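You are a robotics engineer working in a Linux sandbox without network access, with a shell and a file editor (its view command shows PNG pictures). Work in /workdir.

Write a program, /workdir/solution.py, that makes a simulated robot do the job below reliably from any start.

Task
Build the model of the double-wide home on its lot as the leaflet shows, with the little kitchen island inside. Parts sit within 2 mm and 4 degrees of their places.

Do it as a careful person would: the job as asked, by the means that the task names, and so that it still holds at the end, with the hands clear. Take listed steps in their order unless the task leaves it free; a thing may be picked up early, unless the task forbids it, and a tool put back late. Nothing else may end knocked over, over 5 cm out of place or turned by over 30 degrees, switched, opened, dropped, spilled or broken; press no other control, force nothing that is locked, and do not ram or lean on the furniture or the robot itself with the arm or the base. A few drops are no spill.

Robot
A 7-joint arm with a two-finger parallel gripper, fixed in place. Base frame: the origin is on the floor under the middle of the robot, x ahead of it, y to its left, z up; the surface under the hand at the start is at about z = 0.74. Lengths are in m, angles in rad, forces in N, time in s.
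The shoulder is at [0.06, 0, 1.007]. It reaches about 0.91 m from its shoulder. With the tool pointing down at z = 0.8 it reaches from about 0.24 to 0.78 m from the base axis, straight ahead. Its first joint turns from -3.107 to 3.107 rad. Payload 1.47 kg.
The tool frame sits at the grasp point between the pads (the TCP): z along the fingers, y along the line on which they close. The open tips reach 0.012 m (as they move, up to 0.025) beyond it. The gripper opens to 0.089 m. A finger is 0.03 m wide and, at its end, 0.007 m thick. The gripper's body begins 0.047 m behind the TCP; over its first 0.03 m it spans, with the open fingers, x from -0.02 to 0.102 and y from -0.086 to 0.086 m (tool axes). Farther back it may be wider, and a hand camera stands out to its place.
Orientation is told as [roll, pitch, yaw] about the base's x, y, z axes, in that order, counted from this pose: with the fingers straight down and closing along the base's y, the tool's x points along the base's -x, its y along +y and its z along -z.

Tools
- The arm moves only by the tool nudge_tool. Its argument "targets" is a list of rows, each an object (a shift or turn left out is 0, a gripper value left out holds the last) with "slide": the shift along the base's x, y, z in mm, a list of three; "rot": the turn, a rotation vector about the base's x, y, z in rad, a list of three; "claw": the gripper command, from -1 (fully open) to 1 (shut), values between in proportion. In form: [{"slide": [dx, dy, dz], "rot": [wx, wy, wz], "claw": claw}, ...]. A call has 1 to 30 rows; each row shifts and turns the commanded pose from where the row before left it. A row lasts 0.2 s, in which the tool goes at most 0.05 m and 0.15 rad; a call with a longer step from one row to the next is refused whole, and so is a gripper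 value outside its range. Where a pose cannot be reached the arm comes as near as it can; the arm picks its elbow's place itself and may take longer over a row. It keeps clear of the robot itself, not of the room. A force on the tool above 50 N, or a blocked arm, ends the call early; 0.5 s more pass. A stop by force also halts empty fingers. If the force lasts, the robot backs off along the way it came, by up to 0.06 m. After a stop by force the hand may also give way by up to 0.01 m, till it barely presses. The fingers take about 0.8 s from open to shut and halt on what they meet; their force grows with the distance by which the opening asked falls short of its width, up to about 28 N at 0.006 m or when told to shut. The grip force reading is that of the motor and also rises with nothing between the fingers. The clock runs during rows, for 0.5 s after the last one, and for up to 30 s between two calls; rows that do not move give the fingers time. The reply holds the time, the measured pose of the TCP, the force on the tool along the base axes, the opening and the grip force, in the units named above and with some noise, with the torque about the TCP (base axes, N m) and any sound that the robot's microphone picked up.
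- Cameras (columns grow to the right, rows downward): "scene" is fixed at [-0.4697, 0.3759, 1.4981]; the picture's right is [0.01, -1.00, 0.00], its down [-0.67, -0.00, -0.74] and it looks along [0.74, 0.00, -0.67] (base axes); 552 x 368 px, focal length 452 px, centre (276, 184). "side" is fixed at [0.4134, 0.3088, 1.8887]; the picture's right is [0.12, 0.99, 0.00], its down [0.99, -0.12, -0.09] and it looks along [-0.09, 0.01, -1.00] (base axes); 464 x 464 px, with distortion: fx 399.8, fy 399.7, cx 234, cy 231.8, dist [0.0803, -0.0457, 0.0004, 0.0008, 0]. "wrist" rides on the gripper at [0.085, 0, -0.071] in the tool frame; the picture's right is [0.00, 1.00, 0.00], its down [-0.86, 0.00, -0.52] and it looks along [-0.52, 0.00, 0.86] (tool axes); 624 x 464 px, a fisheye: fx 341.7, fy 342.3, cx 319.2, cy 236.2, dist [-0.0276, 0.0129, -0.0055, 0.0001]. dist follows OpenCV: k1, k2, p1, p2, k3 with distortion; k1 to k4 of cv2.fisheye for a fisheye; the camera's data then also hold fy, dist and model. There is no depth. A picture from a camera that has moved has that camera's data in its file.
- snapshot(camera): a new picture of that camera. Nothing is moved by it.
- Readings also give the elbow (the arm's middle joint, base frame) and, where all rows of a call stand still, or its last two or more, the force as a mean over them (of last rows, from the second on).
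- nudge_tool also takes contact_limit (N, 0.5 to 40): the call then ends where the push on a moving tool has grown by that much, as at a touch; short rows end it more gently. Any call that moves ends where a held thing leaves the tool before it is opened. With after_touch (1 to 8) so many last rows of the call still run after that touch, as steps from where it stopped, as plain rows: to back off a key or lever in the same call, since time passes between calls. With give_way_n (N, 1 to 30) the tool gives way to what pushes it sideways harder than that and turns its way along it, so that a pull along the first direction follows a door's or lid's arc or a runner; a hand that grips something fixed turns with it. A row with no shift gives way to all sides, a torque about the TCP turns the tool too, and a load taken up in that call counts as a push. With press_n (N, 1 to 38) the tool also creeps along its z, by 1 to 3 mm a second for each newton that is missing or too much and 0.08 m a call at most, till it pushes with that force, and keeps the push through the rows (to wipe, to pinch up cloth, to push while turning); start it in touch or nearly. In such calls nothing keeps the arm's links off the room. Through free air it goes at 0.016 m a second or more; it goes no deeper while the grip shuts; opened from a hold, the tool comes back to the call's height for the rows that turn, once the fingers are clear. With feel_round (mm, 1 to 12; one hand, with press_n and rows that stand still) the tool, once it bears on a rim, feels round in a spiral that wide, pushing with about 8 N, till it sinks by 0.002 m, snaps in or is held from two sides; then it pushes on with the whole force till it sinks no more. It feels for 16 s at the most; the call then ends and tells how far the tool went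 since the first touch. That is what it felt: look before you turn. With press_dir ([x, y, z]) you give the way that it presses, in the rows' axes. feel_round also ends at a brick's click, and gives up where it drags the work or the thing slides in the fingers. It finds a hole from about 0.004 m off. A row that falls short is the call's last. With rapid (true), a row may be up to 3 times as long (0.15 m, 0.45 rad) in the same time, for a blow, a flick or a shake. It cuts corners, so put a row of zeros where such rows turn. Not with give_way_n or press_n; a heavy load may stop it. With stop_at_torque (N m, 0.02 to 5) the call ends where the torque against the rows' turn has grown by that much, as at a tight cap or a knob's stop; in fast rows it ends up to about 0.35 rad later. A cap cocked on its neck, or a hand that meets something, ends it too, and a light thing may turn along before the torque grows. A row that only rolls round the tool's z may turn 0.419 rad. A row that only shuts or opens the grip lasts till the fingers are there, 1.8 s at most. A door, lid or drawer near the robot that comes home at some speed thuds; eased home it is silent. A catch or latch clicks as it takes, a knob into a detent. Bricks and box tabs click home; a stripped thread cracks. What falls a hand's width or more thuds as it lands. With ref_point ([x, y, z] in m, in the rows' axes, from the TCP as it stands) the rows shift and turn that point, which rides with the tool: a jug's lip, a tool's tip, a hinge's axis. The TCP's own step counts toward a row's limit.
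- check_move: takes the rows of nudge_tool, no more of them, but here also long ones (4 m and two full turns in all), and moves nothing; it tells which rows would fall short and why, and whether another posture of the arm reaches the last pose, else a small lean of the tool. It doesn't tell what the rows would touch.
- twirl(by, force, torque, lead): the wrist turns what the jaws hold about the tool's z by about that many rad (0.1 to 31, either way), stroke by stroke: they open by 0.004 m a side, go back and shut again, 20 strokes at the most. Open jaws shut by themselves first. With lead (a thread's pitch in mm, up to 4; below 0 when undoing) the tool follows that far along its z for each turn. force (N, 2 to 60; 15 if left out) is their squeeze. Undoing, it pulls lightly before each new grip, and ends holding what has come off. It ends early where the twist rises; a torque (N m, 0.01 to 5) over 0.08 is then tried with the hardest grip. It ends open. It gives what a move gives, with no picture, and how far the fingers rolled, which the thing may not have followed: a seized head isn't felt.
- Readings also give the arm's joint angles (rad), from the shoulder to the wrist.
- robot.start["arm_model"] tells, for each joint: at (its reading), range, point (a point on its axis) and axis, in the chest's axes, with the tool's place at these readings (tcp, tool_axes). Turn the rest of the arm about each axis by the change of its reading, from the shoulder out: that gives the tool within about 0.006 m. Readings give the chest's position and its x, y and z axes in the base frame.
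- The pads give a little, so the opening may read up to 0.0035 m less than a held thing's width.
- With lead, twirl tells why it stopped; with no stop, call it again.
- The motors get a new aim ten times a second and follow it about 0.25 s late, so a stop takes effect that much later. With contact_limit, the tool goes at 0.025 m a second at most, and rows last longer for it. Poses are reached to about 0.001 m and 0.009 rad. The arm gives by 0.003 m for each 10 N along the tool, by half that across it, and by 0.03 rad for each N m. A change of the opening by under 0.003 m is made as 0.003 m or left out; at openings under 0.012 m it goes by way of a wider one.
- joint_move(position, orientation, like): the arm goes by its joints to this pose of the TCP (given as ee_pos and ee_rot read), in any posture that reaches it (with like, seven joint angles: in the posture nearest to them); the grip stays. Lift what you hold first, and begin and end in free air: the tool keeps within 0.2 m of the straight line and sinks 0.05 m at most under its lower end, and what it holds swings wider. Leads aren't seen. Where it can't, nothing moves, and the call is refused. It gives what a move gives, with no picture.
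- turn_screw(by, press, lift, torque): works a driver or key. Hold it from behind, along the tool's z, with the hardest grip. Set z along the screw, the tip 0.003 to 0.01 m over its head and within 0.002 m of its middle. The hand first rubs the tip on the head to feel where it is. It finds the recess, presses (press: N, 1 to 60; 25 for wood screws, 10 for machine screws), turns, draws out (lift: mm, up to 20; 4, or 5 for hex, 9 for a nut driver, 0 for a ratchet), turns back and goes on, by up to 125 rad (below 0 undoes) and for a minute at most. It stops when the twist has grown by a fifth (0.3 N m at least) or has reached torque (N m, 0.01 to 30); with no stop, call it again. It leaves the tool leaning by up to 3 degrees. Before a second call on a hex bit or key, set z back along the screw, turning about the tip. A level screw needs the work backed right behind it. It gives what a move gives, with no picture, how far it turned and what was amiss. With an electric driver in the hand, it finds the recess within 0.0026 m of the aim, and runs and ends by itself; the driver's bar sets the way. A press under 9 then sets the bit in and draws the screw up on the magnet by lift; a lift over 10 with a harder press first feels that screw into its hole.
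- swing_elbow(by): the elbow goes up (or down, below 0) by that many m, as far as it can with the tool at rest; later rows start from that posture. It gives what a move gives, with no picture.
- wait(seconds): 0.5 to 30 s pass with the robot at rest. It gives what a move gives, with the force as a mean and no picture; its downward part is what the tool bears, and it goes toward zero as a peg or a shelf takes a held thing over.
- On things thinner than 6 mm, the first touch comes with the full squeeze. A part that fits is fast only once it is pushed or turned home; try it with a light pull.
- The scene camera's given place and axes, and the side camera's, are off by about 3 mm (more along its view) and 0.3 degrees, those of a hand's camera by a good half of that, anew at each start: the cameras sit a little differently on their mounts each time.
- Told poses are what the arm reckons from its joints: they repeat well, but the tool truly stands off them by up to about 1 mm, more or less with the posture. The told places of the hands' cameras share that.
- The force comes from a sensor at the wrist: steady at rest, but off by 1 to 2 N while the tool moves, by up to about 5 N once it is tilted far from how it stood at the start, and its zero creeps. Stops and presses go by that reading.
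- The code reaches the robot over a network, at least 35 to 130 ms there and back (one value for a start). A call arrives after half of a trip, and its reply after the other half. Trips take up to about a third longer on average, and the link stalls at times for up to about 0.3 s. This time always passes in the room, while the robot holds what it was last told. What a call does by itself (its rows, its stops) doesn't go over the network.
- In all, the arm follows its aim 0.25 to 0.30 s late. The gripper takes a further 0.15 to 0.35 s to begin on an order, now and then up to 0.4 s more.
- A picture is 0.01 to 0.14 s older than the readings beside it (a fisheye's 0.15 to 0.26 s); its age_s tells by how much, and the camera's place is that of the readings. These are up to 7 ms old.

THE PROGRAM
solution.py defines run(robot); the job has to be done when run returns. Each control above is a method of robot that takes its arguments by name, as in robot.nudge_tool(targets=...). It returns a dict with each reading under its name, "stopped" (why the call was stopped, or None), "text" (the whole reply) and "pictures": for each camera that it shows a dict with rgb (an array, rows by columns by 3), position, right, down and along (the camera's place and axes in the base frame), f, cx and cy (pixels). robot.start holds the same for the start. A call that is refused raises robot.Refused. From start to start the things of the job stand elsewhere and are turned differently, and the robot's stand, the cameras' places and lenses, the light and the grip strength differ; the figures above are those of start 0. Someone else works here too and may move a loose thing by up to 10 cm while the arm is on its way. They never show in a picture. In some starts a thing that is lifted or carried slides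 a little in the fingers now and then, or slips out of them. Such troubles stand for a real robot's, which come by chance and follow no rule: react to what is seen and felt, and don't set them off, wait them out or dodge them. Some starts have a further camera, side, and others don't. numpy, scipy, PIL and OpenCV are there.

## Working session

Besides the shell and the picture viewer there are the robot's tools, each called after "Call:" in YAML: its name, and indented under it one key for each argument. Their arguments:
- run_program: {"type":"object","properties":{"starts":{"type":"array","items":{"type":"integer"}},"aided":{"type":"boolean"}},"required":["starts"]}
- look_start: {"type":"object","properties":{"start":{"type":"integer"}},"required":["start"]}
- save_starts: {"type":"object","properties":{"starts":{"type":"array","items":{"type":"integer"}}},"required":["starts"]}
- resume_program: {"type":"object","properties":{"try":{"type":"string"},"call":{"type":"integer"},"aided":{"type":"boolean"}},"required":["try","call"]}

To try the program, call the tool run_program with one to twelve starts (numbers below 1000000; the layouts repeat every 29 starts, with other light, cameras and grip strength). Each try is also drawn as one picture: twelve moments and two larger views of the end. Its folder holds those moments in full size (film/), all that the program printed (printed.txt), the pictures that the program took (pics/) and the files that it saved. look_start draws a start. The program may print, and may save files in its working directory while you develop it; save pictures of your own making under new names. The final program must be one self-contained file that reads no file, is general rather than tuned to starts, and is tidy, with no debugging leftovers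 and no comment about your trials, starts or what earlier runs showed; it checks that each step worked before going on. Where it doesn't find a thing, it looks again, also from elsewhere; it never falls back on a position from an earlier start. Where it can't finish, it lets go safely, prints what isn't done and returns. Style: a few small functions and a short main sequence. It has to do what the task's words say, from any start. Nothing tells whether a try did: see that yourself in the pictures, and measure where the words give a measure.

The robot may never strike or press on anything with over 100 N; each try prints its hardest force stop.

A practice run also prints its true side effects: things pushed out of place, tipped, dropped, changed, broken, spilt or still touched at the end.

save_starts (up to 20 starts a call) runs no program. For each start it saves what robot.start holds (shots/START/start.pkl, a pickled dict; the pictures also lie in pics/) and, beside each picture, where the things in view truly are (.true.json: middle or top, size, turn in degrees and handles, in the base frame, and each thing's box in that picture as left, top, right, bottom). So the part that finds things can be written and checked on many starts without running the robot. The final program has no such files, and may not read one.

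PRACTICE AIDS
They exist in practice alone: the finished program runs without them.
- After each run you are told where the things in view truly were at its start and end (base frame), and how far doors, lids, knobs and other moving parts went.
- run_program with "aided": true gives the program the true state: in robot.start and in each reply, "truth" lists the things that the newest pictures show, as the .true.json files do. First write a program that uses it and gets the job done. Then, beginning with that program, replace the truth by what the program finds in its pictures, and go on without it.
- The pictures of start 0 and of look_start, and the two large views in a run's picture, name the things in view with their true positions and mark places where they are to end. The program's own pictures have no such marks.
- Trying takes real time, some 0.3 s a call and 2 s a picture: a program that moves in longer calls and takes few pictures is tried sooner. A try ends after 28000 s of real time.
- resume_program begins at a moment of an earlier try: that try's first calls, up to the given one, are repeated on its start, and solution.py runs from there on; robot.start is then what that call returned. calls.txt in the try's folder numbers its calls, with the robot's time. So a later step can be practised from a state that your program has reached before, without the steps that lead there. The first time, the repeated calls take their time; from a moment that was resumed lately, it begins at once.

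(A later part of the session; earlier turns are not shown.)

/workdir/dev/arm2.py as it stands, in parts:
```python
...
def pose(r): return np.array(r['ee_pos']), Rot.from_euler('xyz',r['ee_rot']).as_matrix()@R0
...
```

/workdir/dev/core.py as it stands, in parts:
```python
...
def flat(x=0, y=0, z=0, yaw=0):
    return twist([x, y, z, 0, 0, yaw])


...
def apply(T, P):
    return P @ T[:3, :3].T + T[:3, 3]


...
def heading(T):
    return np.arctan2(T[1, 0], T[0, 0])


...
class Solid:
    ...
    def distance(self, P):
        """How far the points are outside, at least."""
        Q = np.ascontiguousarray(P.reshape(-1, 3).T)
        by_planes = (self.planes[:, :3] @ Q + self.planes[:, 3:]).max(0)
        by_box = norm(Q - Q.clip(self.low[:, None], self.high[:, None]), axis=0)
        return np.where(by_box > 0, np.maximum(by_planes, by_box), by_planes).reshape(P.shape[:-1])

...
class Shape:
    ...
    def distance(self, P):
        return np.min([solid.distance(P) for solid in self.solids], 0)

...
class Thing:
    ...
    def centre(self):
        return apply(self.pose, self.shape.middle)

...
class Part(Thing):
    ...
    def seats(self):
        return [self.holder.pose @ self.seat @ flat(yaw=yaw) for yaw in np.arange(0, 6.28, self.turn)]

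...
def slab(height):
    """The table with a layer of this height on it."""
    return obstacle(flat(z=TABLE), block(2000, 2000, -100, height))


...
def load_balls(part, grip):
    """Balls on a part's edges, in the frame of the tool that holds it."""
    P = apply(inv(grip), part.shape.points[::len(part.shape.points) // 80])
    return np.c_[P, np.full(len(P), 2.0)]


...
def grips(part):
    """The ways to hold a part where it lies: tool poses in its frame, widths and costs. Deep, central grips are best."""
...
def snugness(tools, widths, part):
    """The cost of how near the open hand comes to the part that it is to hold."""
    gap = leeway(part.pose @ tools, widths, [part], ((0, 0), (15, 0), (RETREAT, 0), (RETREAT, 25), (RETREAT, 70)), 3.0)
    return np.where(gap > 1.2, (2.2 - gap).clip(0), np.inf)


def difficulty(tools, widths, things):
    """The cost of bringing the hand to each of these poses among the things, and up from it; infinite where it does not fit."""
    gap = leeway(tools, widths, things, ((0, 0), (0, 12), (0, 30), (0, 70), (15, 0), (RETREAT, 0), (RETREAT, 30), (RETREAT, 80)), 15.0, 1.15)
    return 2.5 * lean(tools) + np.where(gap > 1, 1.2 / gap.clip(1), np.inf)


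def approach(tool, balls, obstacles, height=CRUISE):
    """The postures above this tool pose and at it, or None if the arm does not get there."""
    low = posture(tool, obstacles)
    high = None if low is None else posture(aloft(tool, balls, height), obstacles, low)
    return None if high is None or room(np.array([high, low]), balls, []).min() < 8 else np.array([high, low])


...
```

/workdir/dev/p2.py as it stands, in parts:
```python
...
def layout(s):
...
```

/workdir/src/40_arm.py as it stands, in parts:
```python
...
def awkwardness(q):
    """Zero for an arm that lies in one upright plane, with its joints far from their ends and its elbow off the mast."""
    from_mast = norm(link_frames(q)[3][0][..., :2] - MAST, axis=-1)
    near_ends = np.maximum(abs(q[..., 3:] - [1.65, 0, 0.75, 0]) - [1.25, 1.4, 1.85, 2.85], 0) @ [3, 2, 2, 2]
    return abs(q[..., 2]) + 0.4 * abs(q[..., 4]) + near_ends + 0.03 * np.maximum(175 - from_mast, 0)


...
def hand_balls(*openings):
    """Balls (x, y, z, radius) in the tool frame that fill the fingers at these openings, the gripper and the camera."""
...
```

```bash
cd /workdir; cat src/30_vision.py src/35_find.py
```

```text
# ---------------------------------------------------------------- seeing

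NUDGES = [twist(1e-4 * axis) for axis in np.eye(6)]


def camera_pose(shot):
    axes = Rotation.from_matrix(np.stack([shot['right'], shot['down'], shot['along']], 1))
    return frame(1000 * np.array(shot['position']), axes.as_matrix())


class Picture:
    """A picture of the wrist camera, with the hand that stood in it."""

    def __init__(self, shot, tool, opening, correction, white):
        self.told = camera_pose(shot)
        self.pose, self.tool, self.hand = self.told @ correction, tool, hand_shape(opening)
        self.image, self.white = shot['rgb'].astype(np.float32), white
        self.centre, self.focal = np.array([shot['cx'], shot['cy']]), np.array([shot['f'], shot['fy']])
        self.lens = np.r_[shot['dist'][::-1], 1]
        rows = cv2.blur(self.image, (1, 3))
        self.grain = 1 + 1.5 * np.median(norm(rows[:, 1:] - rows[:, :-1], axis=2))

    def project(self, P, pose=None):
        x, y, z = np.moveaxis(apply(inv(self.pose if pose is None else pose), P), -1, 0)
        r = np.hypot(x, y) + 1e-9
        angle = np.minimum(np.arctan2(r, z), 1.5)
        return self.centre + self.focal * np.stack([x, y], -1) * (angle * np.polyval(self.lens, angle ** 2) / r)[..., None]

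    def sample(self, uv):
        spots = uv.astype(np.float32).reshape(len(uv), -1, 2)
        return cv2.remap(self.image, spots, None, cv2.INTER_CUBIC, borderMode=cv2.BORDER_REPLICATE).reshape(*uv.shape[:-1], 3)

    def likeness(self, colours, tint):
        """How well colours of this picture agree with a tint, from 0 to 1."""
        r, g, b = np.moveaxis(np.log(np.maximum(colours, 1) / self.white), -1, 0)
        noise = 0.6 * self.grain / (self.white.mean() * np.exp(tint[2]))
        spread = tint[3] * np.array([0.06 + noise + 0.25 * abs(tint[0]), 0.06 + noise + 0.25 * abs(tint[1]), 0.55])
        return np.exp(-0.5 * (((np.stack([r - g, b - g, (r + g + b) / 3], -1) - tint[:3]) / spread) ** 2).sum(-1))

    def paint(self, thing, others):
        """For each of the thing's tints, the summed likeness of the spots that show, and their number."""
        sums = []
        for tint, spots in thing.shape.paint:
            P = apply(thing.pose, spots)
            seen = self.shows(P, [*others, thing])
            sums.append((self.likeness(self.sample(self.project(P)), tint)[seen].sum(), seen.sum()))
        return np.array(sums)

    def shows(self, P, things=()):
        """Which points lie in the picture, hidden neither by the hand nor by the things."""
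        uv, eye = self.project(P), self.pose[:3, 3]
        seen = ((uv > 6) & (uv < np.array(self.image.shape[1::-1]) - 7)).all(1) & (norm((uv - self.centre) / self.focal, axis=1) < 1.02)
        for solid in self.hand:
            seen[seen] = ~solid.hides(apply(inv(self.tool), P[seen]), apply(inv(self.tool), eye), -2.5)
        for thing in things:
            seen[seen] = ~thing.shape.hides(apply(inv(thing.pose), P[seen]), apply(inv(thing.pose), eye))
        return seen

    def edges(self, things, others):
        """The points of the things' edges that show, and the edges' directions there."""
        found = [np.zeros((2, 0, 3))]
        for thing in things:
            seen = thing.shape.seen_from(apply(inv(thing.pose), self.pose[:3, 3]))
            P, D = apply(thing.pose, thing.shape.points[seen]), thing.shape.along[seen] @ thing.pose[:3, :3].T
            seen = self.shows(P, [other for other in (*things, *others) if other is not thing])
            found.append((P[seen], D[seen]))
        return [np.vstack(column) for column in zip(*found)]

    def share(self, thing, others):
        """The share of the thing's edge points that show."""
        return len(self.edges([thing], others)[0]) / len(thing.shape.points)

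    def cues(self, things, others, pivot, reach, most=np.inf):
        """What the picture holds across the things' edges, at every half pixel up to reach.

        For each edge point: by how many pixels it crosses its edge per unit twist of the pivot,
        the change of colour across the edge, and how clearly each change is a parallel edge.
        """
        P, D = self.edges(things, others)
        if not len(P):
            return np.zeros((0, 6)), *np.zeros((2, 0, 4 * reach + 1), np.float32)
        P, D = P[::int(len(P) / most) + 1], D[::int(len(P) / most) + 1]
        uv = self.project(P)
        along = unit(self.project(P + 0.1 * D) - uv)
        normal = along[:, ::-1] * [1, -1]
        moved = np.array([self.project(apply(pivot @ nudge @ inv(pivot), P)) for nudge in NUDGES])
        offsets = np.arange(-2 * reach - 1, 2 * reach + 2)[:, None, None] / 2
        colours = self.sample(uv[:, None, None] + offsets * normal[:, None, None] + [[-1.5], [0], [1.5]] * along[:, None, None])
        slopes = norm((colours[:, 2:] - colours[:, :-2]).mean(2), axis=2)
        askew = norm(colours[:, 1:-1, 2] - colours[:, 1:-1, 0], axis=2)
        peaks = slopes >= cv2.dilate(slopes, np.ones((1, 3), np.uint8))
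        crests = peaks * slopes ** 4 / (slopes ** 4 + (self.grain ** 2 + 0.5 * askew ** 2) ** 2)
        return 1e4 * ((moved - uv) * normal).sum(2).T, slopes, crests


def borne_out(crests):
    """How well each edge point has an edge within a pixel of it."""
    return (crests * [0.5, 1, 1, 1, 0.5]).max(1)


def guess(levers, crests, slack, offset, size=400):
    """The twist that puts most edge points on edges, for a pivot that is off its prior by offset. Found by evolution."""
    width = crests.shape[1]
    starts, levers = np.arange(len(levers)) * width, np.float32(2 * levers.T)

    def score(twists, soft):
        at = (np.float32(twists) @ levers + width / 2).clip(0, width - 1).astype(int)
        return soft.take(at + starts).mean(1) * np.exp(-0.005 * (((twists + offset) / slack) ** 2).sum(1))

    swarm = slack * RANDOM.normal(size=(size, 6)) * RANDOM.uniform(0.3, 1.3, (size, 1))
    for blur in np.geomspace(max(0.2 * norm(levers.T * slack) / len(starts) ** 0.5, 1.2), 1.2, 5):
        soft = cv2.GaussianBlur(crests, (0, 1), blur)
        scores = score(swarm, soft)
        for _ in range(4):
            leaders, (a, b) = RANDOM.choice(np.argsort(-scores)[:size // 10], size), RANDOM.choice(swarm, (2, size))
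            trials = swarm + RANDOM.uniform(0, 1, (size, 1)) * (swarm[leaders] - swarm) + RANDOM.uniform(0, 0.6, (size, 1)) * (a - b)
            better = score(trials, soft)
            swarm[better > scores], scores = trials[better > scores], np.maximum(better, scores)
    return swarm[scores.argmax()]


def refinement(levers, slopes, crests, slack, offset):
    """The twist that draws edge points to the nearest edges, for a pivot that is off its prior by offset."""
    crests, rows = crests[:, 1:-1] * np.exp(-np.arange(-3, 4) ** 2 / 8), np.arange(len(levers))
    k = crests.argmax(1)
    a, b, c = (slopes[rows, k + j] for j in range(3))
    off = (k - 3) / 2 + np.clip((a - c) / np.minimum(a - 2 * b + c, -1e-6), -1, 1) / 4
    weighted = levers.T * crests[rows, k] / (1 + 4 * off ** 2)
    return np.linalg.solve(weighted @ levers + np.diag(slack ** -2), weighted @ off - offset / slack ** 2)


def fit(things, pictures, slack, others, pivot):
    """The share of the things' edge points that the pictures bear out, and the common move after which they do.

    The slack tells how far the things may be off, as a twist of the pivot.
    """
    slack, offset, others = np.array(slack), np.eye(4), [other for other in others if other not in things]
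    for reach in (40, 10, 2, 2, 2, 1):
        move, most = pivot @ offset @ inv(pivot), 300 // len(pictures) if reach > 2 else 1500
        moved = [thing.at(move @ thing.pose) for thing in things]
        cues = [picture.cues(moved, others, pivot @ offset, reach, most) for picture in pictures]
        levers, slopes, crests = (np.vstack(column) for column in zip(*cues))
        if len(levers) < 10:
            return 0.0, move
        if reach > 2:
            offset = offset @ twist(guess(levers, crests, slack * reach / 40, untwist(offset) * reach / 40))
        elif reach > 1:
            offset = offset @ twist(refinement(levers, slopes, crests, slack, untwist(offset)))
    return borne_out(crests).sum() / (len(levers) + 5), move


def calibrate(lot, pictures, others):
    """How the camera truly sits on the hand, from pictures of the lot taken from several sides."""
    sightings = []
    for picture in pictures:
        support, move = fit([lot], [picture], (3, 3, 3, 0.01, 0.01, 0.02), others, lot.pose)
        if support > 0.5:
            seen = lot.at(move @ lot.pose)
            P = picture.edges([seen], others)[0][::10]
            sightings.append((picture, apply(inv(seen.pose), P), picture.project(P)))

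    def errors(v):
        pose = lot.pose @ flat(v[0], v[1], TABLE - lot.pose[2, 3], v[2])
        pixels = [picture.project(apply(pose, P), picture.told @ twist(v[3:])) - uv for picture, P, uv in sightings]
        return np.r_[np.ravel(np.vstack(pixels or [0])) / 4, v / [20, 20, 0.1, 2, 2, 2, 0.004, 0.004, 0.004]]

    v = least_squares(errors, np.zeros(9), x_scale='jac').x
    lot.pose = lot.pose @ flat(v[0], v[1], TABLE - lot.pose[2, 3], v[2])
    return twist(v[3:])
# ---------------------------------------------------------------- finding things

class View:
    """A picture cast onto the table, as maps of the evidence for tints and for edges that are not those of known things."""

    SIZE = 400

    def __init__(self, picture, known):
        self.picture, self.maps = picture, {}
        self.eye, self.height = picture.pose[:3, 3].tolist(), float(picture.pose[2, 3] - TABLE)
        self.cell = self.height / 150
        self.origin = (self.eye[:2] + picture.pose[:2, 2] * self.height - self.cell * self.SIZE / 2).tolist()
        P = np.moveaxis(np.mgrid[:self.SIZE, :self.SIZE, :1][..., 0], 0, -1) * self.cell + [*self.origin, TABLE]
        self.image = picture.sample(cv2.resize(picture.project(P), None, fx=2, fy=2))
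        self.seen = picture.shows(P.reshape(-1, 3), [thing for thing in known if thing.name == 'leaflet']).reshape(P.shape[:2])
        gy, gx = (cv2.Sobel(self.image, cv2.CV_32F, *order, scale=1 / 8) for order in ((1, 0), (0, 1)))
        xx, yy, xy = (np.einsum('ijk,ijk->ij', a, b) for a, b in ((gx, gx), (gy, gy), (gx, gy)))
        self.edges = np.array([self.halved((((yy - xx) * cos - 2 * xy * sin) / (xx + yy + float(picture.grain) ** 2 / 2)).clip(0) ** 2, 0.12)
                               for cos, sin in ring(0, 0, 0, 1, 8)[:, :2].tolist()])
        self.known, D = picture.edges(known, [])
        self.support = borne_out(picture.cues(known, [], np.eye(4), 1)[2])
        for shift, i, j, k in itertools.product((-0.8, 0.8), *[(-1, 0, 1)] * 3):
            at = (self.cells((self.known + shift * D).T, D.T) + (k * self.SIZE + i) * self.SIZE + j) % self.edges.size
            self.edges.flat[at] = self.edges.flat[at].clip(0, 0.2)

    def halved(self, one, unseen):
        return np.where(self.seen, cv2.resize(np.float32(one), self.seen.shape, interpolation=cv2.INTER_AREA), np.float32(unseen))

    def evidence(self, blur, tint=None):
        """How much a tint, or else an edge in each of eight directions, stands out within blur of each cell."""
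        if (blur, tint) not in self.maps:
            if tint:
                maps = [self.halved(self.picture.likeness(cv2.blur(self.image, (2, 2)), tint), 0.2)]
            else:
                maps = [cv2.dilate(one, np.ones((2 * blur + 1,) * 2, np.uint8)) for one in self.edges]
            maps = [cv2.GaussianBlur(one, (0, 0), max(0.7 * blur, 0.5)) for one in maps]
            self.maps[blur, tint] = np.ravel([one - (LOCP if tint else 0.65) * cv2.blur(one, (61, 61) if tint else (31, 31)) for one in maps])
        return self.maps[blur, tint]

    def cells(self, P, D=None):
        """Where points, or edges through them in the directions D, fall in the maps. The coordinates come first."""
        depth = np.maximum(self.eye[2] - P[2], 20)
        u, v = ((P[k] - self.eye[k]) / depth for k in (0, 1))
        i, j = ((slope * (self.height / self.cell) + ((self.eye[k] - self.origin[k]) / self.cell + 0.5)).clip(0, self.SIZE - 1).astype(np.int32)
                for k, slope in enumerate((u, v)))
        layer = 0 if D is None else (np.arctan2(D[1] + v * D[2], D[0] + u * D[2]) * (8 / np.pi) + 16.5).astype(np.int32) % 8
        return (layer * self.SIZE + i) * self.SIZE + j


class Sketch:
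    """A few of the edge points and tinted spots that show from above when a shape rests in some way, about its middle."""

    def __init__(self, shape, rest):
        eye, (x, y, _) = apply(inv(rest), np.array([0, 0, 1e4])), abs(rest[:3, :3] @ shape.along.T)
        level = shape.seen_from(eye) & ~shape.hollow & (apply(rest, shape.points)[:, 2] < 100)
        few = np.concatenate([np.resize(RANDOM.permutation(np.flatnonzero(level & way)), 36) for way in (x > y, x <= y)])
        paint = [(tint, spots[~shape.hides(spots, eye, 0)][:24]) for tint, spots in shape.paint]
        self.tint, spots = max(paint, key=lambda pair: min(len(pair[1]), 6))
        self.points, self.along, self.spots = (np.float32(np.c_[P, np.full(len(P), w)].T) for P, w in (
            (shape.points[few] - shape.middle, 1), (shape.along[few], 0), (spots - shape.middle, 1)))
        self.rest, self.heights = rest, apply(rest, shape.points[few])[:, 2]
        self.hull = shape.corners[ConvexHull(shape.corners).vertices][::len(shape.corners) // 100 + 1] - shape.middle

    def rate(self, poses, views, blur):
        """How well the views agree with the sketch in each of the poses. Edges that all run one way count less."""
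        scores, ways = [], np.exp(np.arange(8) * np.pi / 4 * 1j).astype(np.complex64)
        for batch in np.array_split(np.float32(poses), len(poses) // 400 + 1):
            rows = np.ascontiguousarray(batch[:, :3].swapaxes(0, 1))
            P, D, Q = rows @ self.points, rows @ self.along, rows @ self.spots
            edges, paint = 0, 1
            for view in views:
                cells = view.cells(P, D)
                found = view.evidence(blur).take(cells)
                edges += found.mean(1) - ANI * abs((found * ways.take(cells // View.SIZE ** 2)).mean(1))
                paint *= 0.03 + view.evidence(blur, self.tint).take(view.cells(Q)).mean(1).clip(0)
            scores.append(edges * paint ** (0.6 / len(views)))
        return np.concatenate(scores)

    def landed(self, poses, relief):
        """The poses, raised or lowered so that the shape is neither in the table nor in the air."""
        low = TABLE - (poses[:, 2, :3] @ self.hull.T).min(1)
        poses[:, 2, 3] = poses[:, 2, 3].clip(low, low + relief(poses[:, :3, 3]))
        return poses


def relief_of(things):
    """A function that tells how high the things stand near given spots."""
    def cells(P):
        return tuple((P[:, :2] / 5 + 200).astype(int).clip(0, 399).T)

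    tops = np.zeros((400, 400), np.float32)
    for thing in things:
        P = apply(thing.pose, thing.shape.points)
        np.maximum.at(tops, cells(P), (P[:, 2] - TABLE + 2) * (thing.name != 'leaflet'))
    tops = cv2.dilate(tops, np.ones((11, 11), np.uint8))
    return lambda P: tops[cells(P)]


def spreads(shape):
    """The twist that moves the far corners of a shape by about one along each of its axes."""
    size = (shape.high - shape.low) / 2
    return np.r_[1, 1, 1, 1.5 / np.hypot(np.roll(size, 1), np.roll(size, 2))]


def first_tries(sketch, views, allowed, relief, tumbled):
    """Random poses that lay some edge of the sketch on an edge that all the views show near its tint."""
    n = 400000
    seeds = np.c_[views[0].origin + RANDOM.uniform(0, View.SIZE * views[0].cell, (n, 2)), TABLE + RANDOM.choice(sketch.heights, n)]
    seeds[::2, 2] += RANDOM.uniform(size=n // 2) * relief(seeds[::2])
    angles = RANDOM.uniform(0, 2 * np.pi, n)
    odds = np.prod([(0.01 + view.evidence(1).take(view.cells(seeds.T, [np.cos(angles), np.sin(angles), 0])).clip(0))
                    * (0.03 + view.evidence(2, sketch.tint).take(view.cells(seeds.T)).clip(0)) for view in views], 0, float)
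    odds = odds ** (WP / len(views)) * allowed(seeds) + 1e-12
    n = NS if tumbled else NU
    chosen, points = RANDOM.choice(len(seeds), n, p=odds / odds.sum()), RANDOM.integers(len(sketch.heights), size=n)
    tilts = twists(RANDOM.normal(size=(n, 6)) * [0, 0, 0, 0.25, 0.25, 0] * RANDOM.choice([0, tumbled], (n, 1))) @ frame(R=sketch.rest[:3, :3])
    x, y, _, _ = np.einsum('nij,jn->in', tilts, sketch.along[:, points])
    yaws = angles[chosen] - np.arctan2(y, x) + RANDOM.choice([0, np.pi], n)
    poses = twists(yaws[:, None] * np.eye(6)[5]) @ tilts
    poses[:, :3, 3] = seeds[chosen] - np.einsum('nij,jn->ni', poses[:, :3], sketch.points[:, points])
    return sketch.landed(poses, relief)


def propose(shape, rest, views, allowed, relief, tumbled):
    """Scores and poses near this way of resting that the views speak for: the best of many random ones, improved by trial."""
    sketch, spread = Sketch(shape, rest), spreads(shape) * ([1] * 6 if tumbled else [1, 1, 0, 0, 0, 1])
    poses = first_tries(sketch, views, allowed, relief, tumbled)
    for blur, keep, rounds in (STG if tumbled else STU):
        scores = sketch.rate(poses, views, blur)
        best = np.argsort(-scores)[:20000]
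        kinds = np.c_[poses[best, :2, 3] / (6 + shape.high[0] / 10), 2 * poses[best, :3, 0]].round()
        best = best[np.union1d(*(np.sort(np.unique(kinds[:, :k], axis=0, return_index=True)[1])[:keep] for k in (2, 5)))]
        poses, scores = poses[best], scores[best]
        for _ in range(rounds):
            steps = RANDOM.normal(size=(len(poses), 6)) * RANDOM.choice([0, 0, 0.4, 1, 2], (len(poses), 6))
            trials = sketch.landed(poses @ twists(steps * spread * (1 + blur)), relief)
            better = sketch.rate(trials, views, blur)
            poses[better > scores], scores = trials[better > scores], np.maximum(better, scores)
    return [(score, pose @ frame(-shape.middle)) for score, pose in zip(scores, poses)]


def distinct(proposals, thing, count):
    """The best few of the proposed poses, none of them twice and no more than five at one place."""
    chosen = []
    for _, pose in sorted(proposals, key=lambda proposal: -proposal[0]):
        gaps = [norm(apply(pose - other, thing.shape.middle)) for other in chosen]
        again = any(gap < 5 and thing.angle(pose, other) < 0.2 for gap, other in zip(gaps, chosen))
        if len(chosen) < count and not again and sum(gap < 25 for gap in gaps) < 5:
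            chosen.append(pose)
    return chosen


def sliding(thing, shift):
    """The slack of a thing that may have slid by about shift, and the level pivot that it refers to."""
    length, (x, y, _) = thing.shape.high[0], thing.pose[:3, 0]
    return (shift * (1 + length / 80), shift, 0.03, 0.001, 0.001, shift / length), flat(*thing.centre(), np.arctan2(y, x))


def judge(thing, views, known, tumbled):
    """Fits the thing to the views that show most of it, and scores it.

    What counts is its edges, above all those that run the way that is least borne out, and its tints.
    Known edges that show although it would hide them count against it.
    """
    shape = thing.shape
    views = sorted(views, key=lambda view: -view.picture.share(thing, known) / norm(view.eye - thing.centre()))[:3]
    slack, pivot = sliding(thing, 2 if thing.turn > 1 else 8)
    if tumbled:
        slack, pivot = spreads(shape) * [1.5 + shape.high[0] / 10, 1.5, 1.5, 1.3, 1.3, 1.3], thing.pose @ frame(shape.middle)
    support, move = fit([thing], [view.picture for view in views], slack, known, pivot)
    thing.pose = move @ thing.pose
    levers, _, crests = (np.vstack(column) for column in zip(*(view.picture.cues([thing], known, thing.pose, 1) for view in views)))
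    ways, back = unit(levers[:, :3]), inv(thing.pose)
    worst = np.linalg.eigvals(np.linalg.solve(ways.T @ ways + np.eye(3), ways.T * borne_out(crests) @ ways + 0.3 * np.eye(3))).real.min()
    hidden = sum((view.support[shape.hides(apply(back, view.known), apply(back, np.array(view.eye)), -0.7)] - 0.2).sum() for view in views)
    edges = ((support * worst) ** 0.5 * len(ways) - max(hidden, 0) * 2.3 / shape.step) / (len(ways) + 0.1 * len(shape.points))
    paint = sum(view.picture.paint(thing, known) for view in views) + [1.2, 3]
    thing.terms = edges, support, len(ways), hidden, paint[:, 0] / paint[:, 1]
    return edges * (paint[:, 0] / paint[:, 1]).min() ** 0.4 * (1 if thing.pose[2, 2] > 0.8 else 0.88)


def sightings(thing, views, known, allowed, tumbled):
    """Scores and copies of the thing where the views may show it: upright on the table, or tumbled in any way."""
    relief, groups, rests = relief_of([]), [[view] for view in views], [np.eye(4)]
    if tumbled:
        relief, groups, rests = relief_of(known), [views], [rest for rest in thing.rests() if thing.at(rest).centre()[2] < 60]
    twins = []
    for rest in rests:
        proposals = [proposal for group in groups for proposal in propose(thing.shape, rest, group, allowed, relief, tumbled)]
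        twins += [thing.at(pose) for pose in distinct(proposals, thing, 8 if twins else 14)]
    for k, twin in enumerate(twins): twin.rank = k
    scores = [judge(twin, views, known, tumbled) for twin in twins]
    return [(score, twin) for score, twin in zip(scores, twins) if intrusion(twin, known) < 3]


def identify(things, pictures, known, allowed):
    """Gives a pose to those of the things that the pictures show upright on the table, the clearest sightings first."""
    views, known = [View(picture, known) for picture in pictures], list(known)
    found = [one for thing in {thing.shape: thing for thing in things}.values() for one in sightings(thing, views, known, allowed, False)]
    for score, seen in sorted(found, key=lambda sighting: -sighting[0]):
        wanted = [thing for thing in things if thing.shape is seen.shape and thing not in known]
        if wanted and score > seen.shape.sure and all(max(intrusion(seen, [other]), intrusion(other, [seen])) < 1 for other in known):
            wanted[0].pose = seen.pose
            known.append(wanted[0])


def within(centre, radius):
    """A function that tells which spots lie in this circle."""
    return lambda P: norm(P[:, :2] - centre[:2], axis=1) < radius


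NS, NU = 150000, 40000
STG, STU = ((2, 400, 25), (1, 150, 60), (0, 40, 100)), ((2, 200, 20), (1, 60, 30), (0, 15, 30))
WP, LOCP, ANI = 1.3, 0.45, 0.6
exec(__import__('os').environ.get('OPT', ''))
```

```bash
cd /workdir/dev; cat p2.py; cat w_log.py; cat chaos_tail.py; cat build.py; cat tv.sh; cat par.sh
```

```text
from data import *
from tr import truth
import core
def layout(s):
    T=[t for t in truth(s) if t['name'] in SHAPES]; by=lambda n:[tp(t) for t in T if t['name']==n]
    lot=Thing('lot',SHAPES['model lot'],by('model lot')[0]); L=by('model leaflet')
    if not L: print(s,'no leaflet'); L=[lot.pose@flat(0,195)]
    L=L[0]; fixed=[obstacle(L,bar(-210,210,(-47,0),(47,0),(3,300),(8,300)),box(-2000,2000,112,500,0,1000),box(-2000,2000,96,500,0,68))]
    parts=kit(lot)
    for p in parts:
        c=by(NAME.get(p.name,p.name)); p.pose=c[-1 if p.name=='front chassis' else 0] if c else p.seats()[0]
    return lot,L,fixed,parts
if __name__=='__main__':
  for s in map(int,sys.argv[1:]):
    lot,L,fixed,parts=layout(s); table=L@flat(x=(inv(L)@lot.pose)[0,3])
    for p in parts:
        oth=[u for u in parts if u is not p]; th=[lot]+fixed+oth
        if p.name in('island','porch','stairway','canopy','sign','tree'):
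            c=plan(p,p.seats(),th)[0]
            if c>5:
                a=plan(p,[p.pose],th); b=plan(p,[p.pose],[lot]+fixed)[0]; d=plan(p,[p.pose],[lot]+oth)[0]
                X=inv(L)@p.pose; near=min((u for u in oth),key=lambda u:u.shape.distance(apply(inv(u.pose),p.centre())))
                line='x %d %s c%.1f at(%.0f,%.0f,%.0f) r%.0f pick %.1f nop %.1f nof %.1f near %s %.0f'%(s,p.name,c,X[0,3],X[1,3],np.degrees(heading(X)),norm(p.pose[:2,3]-SHOULDER[:2]),a[0],b,d,near.name,near.shape.distance(apply(inv(near.pose),p.centre())))
                for step in range(4):
                    try: g,w,goal,seat=next_move(p,table,th)
                    except Failed: line+=' NONE'; break
                    line+=' w%.0f l%.0f/%.0f>'%(w,np.degrees(lean(p.pose@g)),np.degrees(lean(goal@g)))+('seat' if seat else '(%.1f %.1f %.1f)'%tuple(goal[2,:3].round(1)+0)); p.pose=goal
                    if seat: break
                print(line,flush=True)
        p.pose=p.seats()[0]
# ---- development logging wrapper
import pickle as _pk, time as _tm, sys as _sys
np.set_printoptions(precision=2,suppress=True,linewidth=170)
_NAME={'back chassis':'model chassis','front chassis':'model chassis','grey section':'grey model section','cream section':'cream model section','island':'model island','porch':'model porch','stairway':'model stairway','canopy':'porch canopy','sign':'yard sign','tree':'model tree','lot':'model lot','leaflet':'model leaflet'}
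_G=dict(n=0,t=0,site=None,truth=None,reply=None,pic=-1)
_out=open('trace.txt','w')
def _by(k=2): return _sys._getframe(k).f_code.co_name
def _p(*a): print(f"[{_G['n']} t{_G['t']:.0f} c{_tm.process_time():.0f}]",*a,file=_out,flush=True)
class _Robot:
    def __init__(s,r): s.r=r; s.start=r.start; s.Refused=r.Refused
    def __getattr__(s,k):
        f=getattr(s.r,k)
        def g(**kw):
            try: r=f(**kw)
            except s.r.Refused as e: _p('REFUSED',k,str(e)[:200]); raise
            _G['n']+=1; _G['t']=r.get('time',_G['t']); _G['reply']=r
            if r.get('truth'): _G['truth']=r['truth']
            if k=='nudge_tool':
                rows=kw['targets']; sh=np.sum([x.get('slide',[0,0,0]) for x in rows],0)
                if r['stopped'] or 'claw' in rows[0] or 'feel_round' in kw: _p('   nudge',sh,np.round(rows[0].get('claw',0),2),'->',1000*np.array(r['ee_pos']),'F',np.array(r['wrist_force']),'op',round(1000*r['opening'],1),(r['stopped'] or '').replace('; the commanded pose is now the measured one',''),*[l[32:] for l in r['text'].split('\n') if l.startswith('the tool went')])
            elif r.get('stopped'): _p('  ',k,r['stopped'])
            t=r.get('text','')
            for line in t.split('\n'):
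                if any(w in line.lower() for w in('sound','heard','thud','click','microphone')): _p('   ',line[:150])
            return r
        return g
def _terr(th):
    c=[t for t in _G['truth'] or [] if t['name']==_NAME.get(th.name,th.name)]
    if not c or th.pose is None: return ''
    mid=apply(th.pose,(th.shape.low+th.shape.high)/2); t=min(c,key=lambda t:norm(1000*np.array(t['centre'])-mid))
    per=np.degrees(th.turn); return f"truth-est {(1000*np.array(t['centre'])-mid).round(1)} yaw {(t['yaw']-np.degrees(heading(th.pose))+per/2)%per-per/2:.1f} tilt {t['tilt']}/{np.degrees(np.arccos(th.pose[2,2].clip(-1,1))):.0f}"
_look=Site.look
def look(self):
    p=_look(self); _G['pic']+=1; _G['site']=self
    _pk.dump(dict(cam={k:v for k,v in _G['reply']['pictures']['wrist'].items()},tool=p.tool,opening=self.arm.opening,q=self.arm.q,correction=self.correction,white=p.white,truth=_G['truth'],poses={t.name:t.pose for t in self.things()},built=[t.name for t in self.built()],held=self.arm.width and self.held.name,grip=self.grip,table=self.table,by=_by()),open(f"look{_G['pic']:03d}.pkl",'wb'))
    x=''
    if self.arm.width and _G['truth']:
        th=self.held; c=[t for t in _G['truth'] if t['name']==_NAME.get(th.name,th.name)]
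        if c:
            mid=apply(th.pose,(th.shape.low+th.shape.high)/2); t=min(c,key=lambda t:norm(1000*np.array(t['centre'])-mid)); x=f"INHAND {(apply(inv(p.tool),1000*np.array(t['centre']))-apply(inv(_G['grip0']),(th.shape.low+th.shape.high)/2)).round(1)} tilt {t['tilt']}"
    _p(f"look {_G['pic']}",_by(),x); return p
Site.look=look
_fit=fit
def fit(things,pictures,slack,others,pivot):
    r=_fit(things,pictures,slack,others,pivot); by=_by()
    if by not in('judge',):
        d=untwist(inv(pivot)@r[1]@pivot); _p(f'   fit:{by} {things[0].name}+{len(things)-1} {r[0]:.2f} sh{pictures[0].share(things[0],others):.2f}',d[:3].round(1),(1000*d[3:]).round(),_terr(things[0].at(r[1]@things[0].pose)))
    return r
_best=best_sighting
def best_sighting(site,part,*a):
    r=_best(site,part,*a); _p(f'   SIGHT {part.name} {r[0]:.2f}',_terr(part.at(r[1]))); return r
_identify=identify
def identify(things,*a,**k):
    r=_identify(things,*a,**k)
    for t in things: _p('   identify',t.name,'-' if t.pose is None else t.pose[:3,3].round(),_terr(t))
    return r
_plan=plan
def plan(part,*a,**k):
    r=_plan(part,*a,**k)
    if _by()=='next_move': _p('PLAN',part.name,f'{r[0]:.1f}','' if r[1] is None else f'w{r[2]} at {r[1][:3,3].round(1)} lean {np.degrees(lean(part.pose@r[1])):.0f}/{np.degrees(lean(r[3]@r[1])):.0f} head {np.degrees(heading(r[1])):.0f} to {r[3][2,:3].round(1)} {r[3][:3,3].round()}')
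    return r
_cal=calibrate
def calibrate(*a): X=_cal(*a); v=untwist(X); _p('CALIB',v[:3],1000*v[3:]); return X
_init=Failed.__init__
def _finit(self,*a): _init(self,*a); _p('FAILED',*a)
Failed.__init__=_finit
_slide=Arm.slide
def slide(self,goal,*a,**k):
    if _by()=='insert' and 'contact_limit' in k: _G['home']=goal[2,3]+2
    _slide(self,goal,*a,**k)
_press=Arm.press
def press(self,f,**k): a=self.tool[:3,3]; _press(self,f,**k); _p(f'   PRESS {f} {k} from {a[2]-_G["home"]:.1f} to {self.tool[2,3]-_G["home"]:.1f}',(self.tool[:3,3]-a)[:2].round(1))
Arm.press=press
Arm.slide=slide
_pick=pick
def pick(site,*a):
    try: _pick(site,*a)
    finally: _G['grip0']=site.grip
_take=take_stock
def take_stock(site,spot):
    _p('STOCK'); _take(site,spot); _p('STOCKED',[p.name for p in site.to_do()][:1],'missing',[p.name for p in site.parts if p.pose is None])
_run=run
def run(robot):
    _run(_Robot(robot)); _p('END')
_swing=Arm.swing
def swing(self,q):
    a=self.q
    try: _swing(self,q)
    finally:
        if abs(q-self.q).max()>0.06: _p('   SWING off',a,q,self.q)
Arm.swing=swing
_R=np.random.default_rng(int(_tm.time()))
_CHAOS=0.7
class _Rec(Exception): pass
def _drop(site,tool):
    arm=site.arm; site.climb(); q0=arm.q; path=[q0]; real=arm.swing
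    def fake(q): path.append(q); arm.q=q
    arm.swing=fake
    try: site.go_above(tool)
    finally: del arm.swing; arm.q=q0
    segs=[between(a,b,6) for a,b in zip(path,path[1:])]; qs=np.vstack(segs); P=link_frames(qs)[6][0]; s=np.r_[0,np.cumsum(norm(np.diff(P,axis=0),axis=1))]
    k=int(np.searchsorted(s,_R.uniform(0,max(s[-1]-30,1)))); k=min(k,len(qs)-2); n=0
    for seg in segs:
        if n+len(seg)<=k+1: arm.swing(seg[-1]); n+=len(seg)
        else: break
    f=(k-n)/len(seg); d=unit(P[min(k+8,n+len(seg)-1)]-P[k])
    if k-n>2: arm.swing(qs[k])
    v=_R.uniform(15,45)*max(np.sin(np.pi*f),.1); w=arm.width; arm.width=0.0; arm.aim=None
    arm.note(arm.robot.nudge_tool(targets=[{'slide':(v*d).tolist(),'claw':float(1-2*(w+8)/WIDEST)}]*2))
    _p('CHAOS',site.held.name,f'at {s[k]:.0f} of {s[-1]:.0f} v {5*v:.0f} lot-frame',apply(inv(site.lot.pose),arm.tool[:3,3]).round()); raise Slipped('chaos')
_insert=insert
def insert(site,part,which):
    if not hasattr(part,'dropped'):
        part.dropped=True
        if _R.uniform()<_CHAOS: _drop(site,part.seats()[which]@site.grip)
    _insert(site,part,which)
import glob,sys
src='\n\n'.join(open(f).read() for f in sorted(glob.glob('/workdir/src/*.py')))
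open('/workdir/dev/core.py','w').write(src)
if len(sys.argv)>1:
    open('/workdir/solution.py','w').write(src+('' if sys.argv[1]=='final' else '\n\n'+open('/workdir/dev/'+sys.argv[1]).read()))
#!/bin/bash
# tv.sh run [grep pattern]
cat $(ls -d /workdir/runs/$1* | tail -1)/trace.txt | sed 's/stopped in row \([0-9]*\): the force on the tool changed.*/TOUCH\1/; s/truth-est/T/; s/  */ /g; s/\[ /[/g; s/^\[\([0-9]*\) t[0-9]* c[0-9]*\]/\1/' | grep -E "${2:-.}"
#!/bin/bash
# par.sh script items...
export OMP_NUM_THREADS=1 OPENBLAS_NUM_THREADS=1; s=$1; shift; a=(); b=(); i=0; for x in "$@"; do if ((i++%2)); then b+=($x); else a+=($x); fi; done
python3 $s ${a[@]} >/tmp/a.txt 2>&1 & python3 $s ${b[@]} >/tmp/b.txt 2>&1; wait; cat /tmp/a.txt /tmp/b.txt | sort -k2,2n
```

```bash
cd /workdir; ls shots/3 shots/3/pics; cat shots/3/pics/*scene.true.json | head -c 4000; cat dev/data.py dev/tr.py
```

```text
shots/3:
pics
start.pkl

shots/3/pics:
000_scene.json
000_scene.png
000_scene.true.json
000_side.json
000_side.png
000_side.true.json
000_wrist.json
000_wrist.png
000_wrist.true.json
{"time_s": 0.0, "things": [{"name": "model lot", "centre": [0.353, 0.287, 0.755], "size": [0.29, 0.215, 0.03], "yaw": -45.0, "tilt": 0, "foot_top_z": [0.74, 0.77], "box": [231, 135, 352, 219]}, {"name": "model chassis", "centre": [0.199, 0.422, 0.746], "size": [0.196, 0.046, 0.012], "yaw": 47.0, "tilt": 0, "foot_top_z": [0.74, 0.752], "box": [214, 190, 278, 236]}, {"name": "model chassis", "centre": [0.108, 0.479, 0.746], "size": [0.196, 0.046, 0.012], "yaw": 45.0, "tilt": 0, "foot_top_z": [0.74, 0.752], "box": [191, 213, 255, 265]}, {"name": "cream model section", "centre": [0.078, 0.577, 0.76], "size": [0.2, 0.055, 0.04], "yaw": 50.0, "tilt": 0, "foot_top_z": [0.74, 0.78], "box": [146, 214, 219, 276]},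 {"name": "grey model section", "centre": [-0.021, 0.64, 0.76], "size": [0.2, 0.055, 0.04], "yaw": 53.0, "tilt": 0, "foot_top_z": [0.74, 0.78], "box": [111, 245, 190, 310]}, {"name": "model island", "centre": [0.142, 0.737, 0.746], "size": [0.036, 0.013, 0.013], "yaw": -142.0, "tilt": 0, "foot_top_z": [0.74, 0.753], "box": [118, 222, 129, 235]}, {"name": "cooler roof", "centre": [0.479, 0.138, 0.755], "size": [0.208, 0.059, 0.031], "yaw": 47.0, "tilt": 0, "foot_top_z": [0.74, 0.771], "box": [307, 128, 366, 165]}, {"name": "chimney roof", "centre": [0.573, 0.051, 0.758], "size": [0.208, 0.059, 0.036], "yaw": 44.0, "tilt": 0, "foot_top_z": [0.74, 0.776], "box": [332, 110, 371, 138]}, {"name": "ridge cap", "centre": [0.613, -0.011, 0.752], "size": [0.201, 0.018, 0.025], "yaw": -140.0, "tilt": 0, "foot_top_z": [0.74, 0.765], "box": [355, 103, 406, 135]}, {"name": "model porch", "centre": [0.228, 0.683, 0.748], "size": [0.058, 0.04, 0.016], "yaw": -87.0, "tilt": 0, "foot_top_z": [0.74, 0.756], "box": [137, 197, 161, 213]}, {"name": "model stairway", "centre": [0.265, 0.627, 0.746], "size": [0.03, 0.024, 0.012], "yaw": -45.0, "tilt": 0, "foot_top_z": [0.74, 0.752], "box": [165, 190, 179, 202]}, {"name": "porch canopy", "centre": [0.641, 0.261, 0.768], "size": [0.056, 0.031, 0.056], "yaw": -42.0, "tilt": 0, "foot_top_z": [0.74, 0.796], "box": [296, 99, 306, 116]}, {"name": "model tree", "centre": [0.682, 0.166, 0.778], "size": [0.036, 0.036, 0.076], "yaw": -8.0, "tilt": 0, "foot_top_z": [0.74, 0.816], "box": [319, 91, 331, 113]}, {"name": "yard sign", "centre": [0.713, 0.231, 0.758], "size": [0.042, 0.014, 0.036], "yaw": 157.0, "tilt": 0, "foot_top_z": [0.74, 0.776], "box": [301, 94, 308, 109]}, {"name": "model leaflet", "centre": [0.454, 0.441, 0.89], "size": [0.42, 0.095, 0.3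], "yaw": -46.0, "tilt": 0, "foot_top_z": [0.74, 1.04], "box": [171, 40, 299, 194]}, {"name": "wide window", "centre": [0.535, 0.535, 1.085], "handles": [[0.512, 0.512, 0.786]], "moves": "slides", "axis": [0.0, 0.0, 1.0], "now": -0.0, "shut_open": [0.0, 0.3], "box": [0, 0, 349, 257]}]}import sys,pickle,time; sys.path.insert(0,'/workdir/dev')
from core import *
import cam as C
np.set_printoptions(precision=2,suppress=True,linewidth=170)
NAME={'back chassis':'model chassis','front chassis':'model chassis','grey section':'grey model section','cream section':'cream model section','island':'model island','porch':'model porch','stairway':'model stairway','canopy':'porch canopy','sign':'yard sign','tree':'model tree','lot':'model lot','leaflet':'model leaflet'}
SHAPES={'model lot':lot_shape(),'model leaflet':leaflet_shape(),**{NAME.get(p.name,p.name):p.shape for p in kit(None)}}
def tp(t):
    T=flat(t['centre'][0]*1000,t['centre'][1]*1000,t['foot_top_z'][0]*1000,np.radians(t['yaw']))
    return T@flat(y=2) if 'roof' in t['name'] else T
def load(s,run='010'):
    L=pickle.load(open(f'/workdir/runs/{run}_start{s}/log.pkl','rb'))
    pics=[Picture(l['cam'],l['tool'],l['opening'],np.eye(4),np.ones(3)) for l in L]
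    T={}
    for l in L:
        for t in l['truth']:
            if t['name'] in SHAPES: T[(t['name'],tuple(t['centre']) if t['name']=='model chassis' else 0)]=Thing(t['name'],SHAPES[t['name']],tp(t))
    p=pics[1]; lot=T['model lot',0]; white=np.median(p.sample(p.project(apply(lot.pose,stripe(-90,90,40,12)))),0)
    for p in pics: p.white=white
    return pics,list(T.values())
def overlay(pic,things,others=(),k=2,col=(0,0,255)):
    im=cv2.resize(C.bright(pic.image[...,::-1],.7),None,fx=k,fy=k,interpolation=cv2.INTER_CUBIC)
    if things:
      P,D=pic.edges(things,others)
      for u in (pic.project(P)+.5)*k-.5: cv2.circle(im,tuple(u.round().astype(int)),0 if k<2 else 1,col,-1)
    return im
def err(a,b,sym=1):
    v=untwist(inv(a)@b); per=2*np.pi/sym if sym else 1e-9
    return np.r_[v[:3],np.degrees((heading(inv(a)@b)+per/2)%per-per/2)]
SYM={'model chassis':2,'model island':2,'ridge cap':2,'model porch':2,'porch canopy':2,'yard sign':2,'model tree':0}

def truths(s,k,run='010'):
    L=pickle.load(open(f'/workdir/runs/{run}_start{s}/log.pkl','rb'))
    return [Thing(t['name'],SHAPES[t['name']],tp(t)) for t in L[k]['truth'] if t['name'] in SHAPES]
def close(run,name,X=np.zeros(6)):
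    out=[]
    for l in pickle.load(open(f'/workdir/runs/{run}/log.pkl','rb')):
        if not l['tag'].startswith(name) or 'under' in l['tag']: continue
        if 'read' in l:
            r=l['read']; tool=frame(1000*np.array(r['ee_pos']),Rotation.from_euler('xyz',r['ee_rot']).as_matrix())@DOWN; op=r['opening']*1000
        else: tool,op=l['tool'],l['opening']
        p=Picture(l['cam'],tool,op,twist(X),np.array([95.,90,85])); T=[Thing(t['name'],SHAPES[t['name']],tp(t)) for t in l['truth'] if t['name'] in SHAPES]
        me=[t for t in T if t.name==name]
        if me: out.append((p,min(me,key=lambda t:norm(t.pose[:3,3]-tool[:3,3])),T,l['tag']))
    return out
def graded(pic,things,others,k=2,size=None,c=None):
    im=cv2.resize(C.bright(pic.image[...,::-1],.7),None,fx=k,fy=k,interpolation=cv2.INTER_CUBIC)
    if things:
        P,D=pic.edges(things,others)
        if len(P):
            g=(pic.cues(things,others,np.eye(4),1)[2]*[.5,1,1,1,.5]).max(1)
            for u,v in zip((pic.project(P)+.5)*k-.5,g): cv2.circle(im,tuple(u.round().astype(int)),1 if k>1 else 0,(0,int(255*v),int(255*(1-v))),-1)
    return im if size is None else cv2.getRectSubPix(im,(int(size[0]*k),int(size[1]*k)),tuple(map(float,(c+.5)*k)))
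import pickle,json,glob,cv2,numpy as np,collections
def truth(s):
    th={}
    for f in glob.glob(f'/workdir/shots/{s}/pics/*.true.json'):
        for t in [q for q in json.load(open(f))['things'] if 'yaw' in q]: th[(t['name'],tuple(t['centre']))]=t
    return list(th.values())
if __name__=='__main__':
  by=collections.defaultdict(list)
  for s in range(29):
    th=truth(s)
    lot=[t for t in th if t['name']=='model lot'][0]
    a=np.radians(lot['yaw']);
    if s==12: a-=np.pi
    R=np.array([[np.cos(a),np.sin(a)],[-np.sin(a),np.cos(a)]])
    for t in th:
        p=R@(np.array(t['centre'][:2])-lot['centre'][:2])
        by[t['name']].append((s,np.round(p*1000).astype(int).tolist(),int((t['yaw']-np.degrees(a)+180)%360-180),t['tilt'],t['size'],round(np.hypot(t['centre'][0]-.06,t['centre'][1]),2), {k:v for k,v in t.items() if k not in('name','centre','size','yaw','tilt','foot_top_z','box')}))
  for n,l in by.items():
    print(n,len(l),set(tuple(x[4]) for x in l),set(x[3] for x in l),l[0][6])
    print('   ',' '.join(f"{x[0]}:{x[1][0]},{x[1][1]},{x[2]}" for x in l))
    print('   reach',min(x[5] for x in l),max(x[5] for x in l))
```

View /workdir/shots/3/pics/000_scene.png

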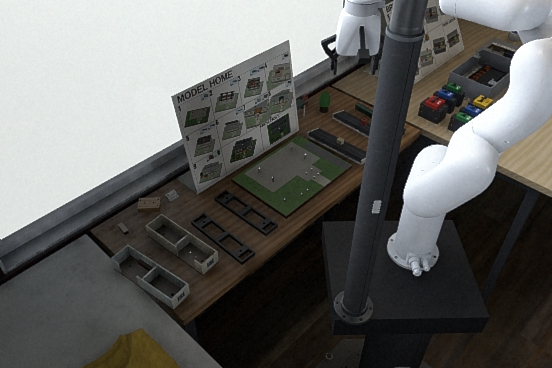

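```bash
cd /workdir/dev; export OMP_NUM_THREADS=1 OPENBLAS_NUM_THREADS=1; cat > p3.py <<'EOF'
from p2 import *
def diag(s,name):
    lot,L,fixed,parts=layout(s); table=L@flat(x=(inv(L)@lot.pose)[0,3])
    for p in parts:
        if p.name==name: break
        p.pose=p.seats()[0]
    oth=[u for u in parts if u is not p]; th=[slab(0),lot]+fixed+oth
    print('==',s,name,(inv(L)@p.pose)[:3,3].round(),np.degrees(heading(inv(L)@p.pose)).round(), 'L',L[:2,3],np.degrees(heading(L)))
    for u in oth:
        d=u.shape.distance(apply(inv(u.pose),p.centre()))
        if d<110: print('   ',u.name,(inv(L)@u.pose)[:3,3].round(),np.degrees(heading(inv(L)@u.pose)).round(),round(d))
    tools,widths,costs=grips(p)
    T=p.pose@tools
    sn=snugness(tools,widths,p)
    for w in set(widths):
        m=(widths==w)&(sn<np.inf)
        if not m.any(): continue
        out={}
        for nm,things in (('table',[slab(0)]),('fix',fixed),('oth',oth+[lot]),('all',th)):
            d=difficulty(T[m],widths[m],things); out[nm]=int((d<np.inf).sum())
        ok=np.flatnonzero(m)[d<np.inf]
        st=[]
        for k in ok[:400]:
            q=approach(T[k],np.vstack([load_balls(p,tools[k]),hand_balls(w)]),th); st.append(np.inf if q is None else awkwardness(q).max())
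        print(w,m.sum(),out,'strain ok',np.isfinite(st).sum(), np.min(st,initial=99))
if __name__=='__main__':
  for s,n in ((3,'stairway'),(23,'stairway'),(22,'island'),(11,'stairway')): diag(s,n)
EOF
python3 p3.py
```

```text
== 3 stairway [-265.   -7.    0.] 1.0 L [454. 441.] -46.0
30.0 1770 {'table': 252, 'fix': 44, 'oth': 1770, 'all': 0} strain ok 0 99.0
23.8 1600 {'table': 14, 'fix': 580, 'oth': 1600, 'all': 0} strain ok 0 99.0
== 23 stairway [-268.    3.    0.] -177.0 L [528. -77.] -92.0
30.0 1770 {'table': 252, 'fix': 6, 'oth': 1770, 'all': 0} strain ok 0 99.0
23.8 1600 {'table': 14, 'fix': 595, 'oth': 1600, 'all': 0} strain ok 0 99.0
== 22 island [-260.   35.    0.] 177.0 L [422. 481.] -45.00000000000001
    porch [-271.  -15.    0.] -1.0 30
    stairway [-336.  -22.    0.] -36.0 80
35.9 1736 {'table': 360, 'fix': 0, 'oth': 1334, 'all': 0} strain ok 0 99.0
12.9 2172 {'table': 434, 'fix': 392, 'oth': 1892, 'all': 81} strain ok 0 99.0
== 11 stairway [-414.  -12.    0.] 133.0 L [457. 446.] -45.00000000000001
30.0 1770 {'table': 252, 'fix': 1080, 'oth': 1770, 'all': 186} strain ok 0 99.0
23.8 1600 {'table': 14, 'fix': 964, 'oth': 1600, 'all': 14} strain ok 0 99.0
```

```bash
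cd /workdir; python3 - <<'EOF'
import cv2,numpy as np,os
ims=[]
for s in (3,23,22,11):
    f=f'shots/{s}/pics/000_side.png'
    if not os.path.exists(f): f=f'shots/{s}/pics/000_scene.png'
    im=cv2.imread(f); im=(255*(im/255)**0.7).astype(np.uint8); im=cv2.resize(im,(700,700*im.shape[0]//im.shape[1])); im=np.vstack([im,np.zeros((700-im.shape[0],700,3),np.uint8)]); ims.append(im)
cv2.imwrite('view/a.png',np.vstack([np.hstack(ims[:2]),np.hstack(ims[2:])]))
EOF
ls runs
```

```text
003_start9
004_start9
005_start11
006_start11
007_start14
007_start21
007_start24
008_start14
008_start21
008_start24
009_start14
010_start29
010_start30
010_start33
010_start36
010_start41
010_start43
010_start50
010_start55
011_start9
012_start9
013_start9
014_start9
015_start1
015_start9
016_start1
016_start2
016_start3
016_start4
017_start2
018_start10
018_start12
018_start5
018_start6
018_start7
018_start8
019_start13
019_start4
020_start100
020_start101
021_start102
021_start103
```

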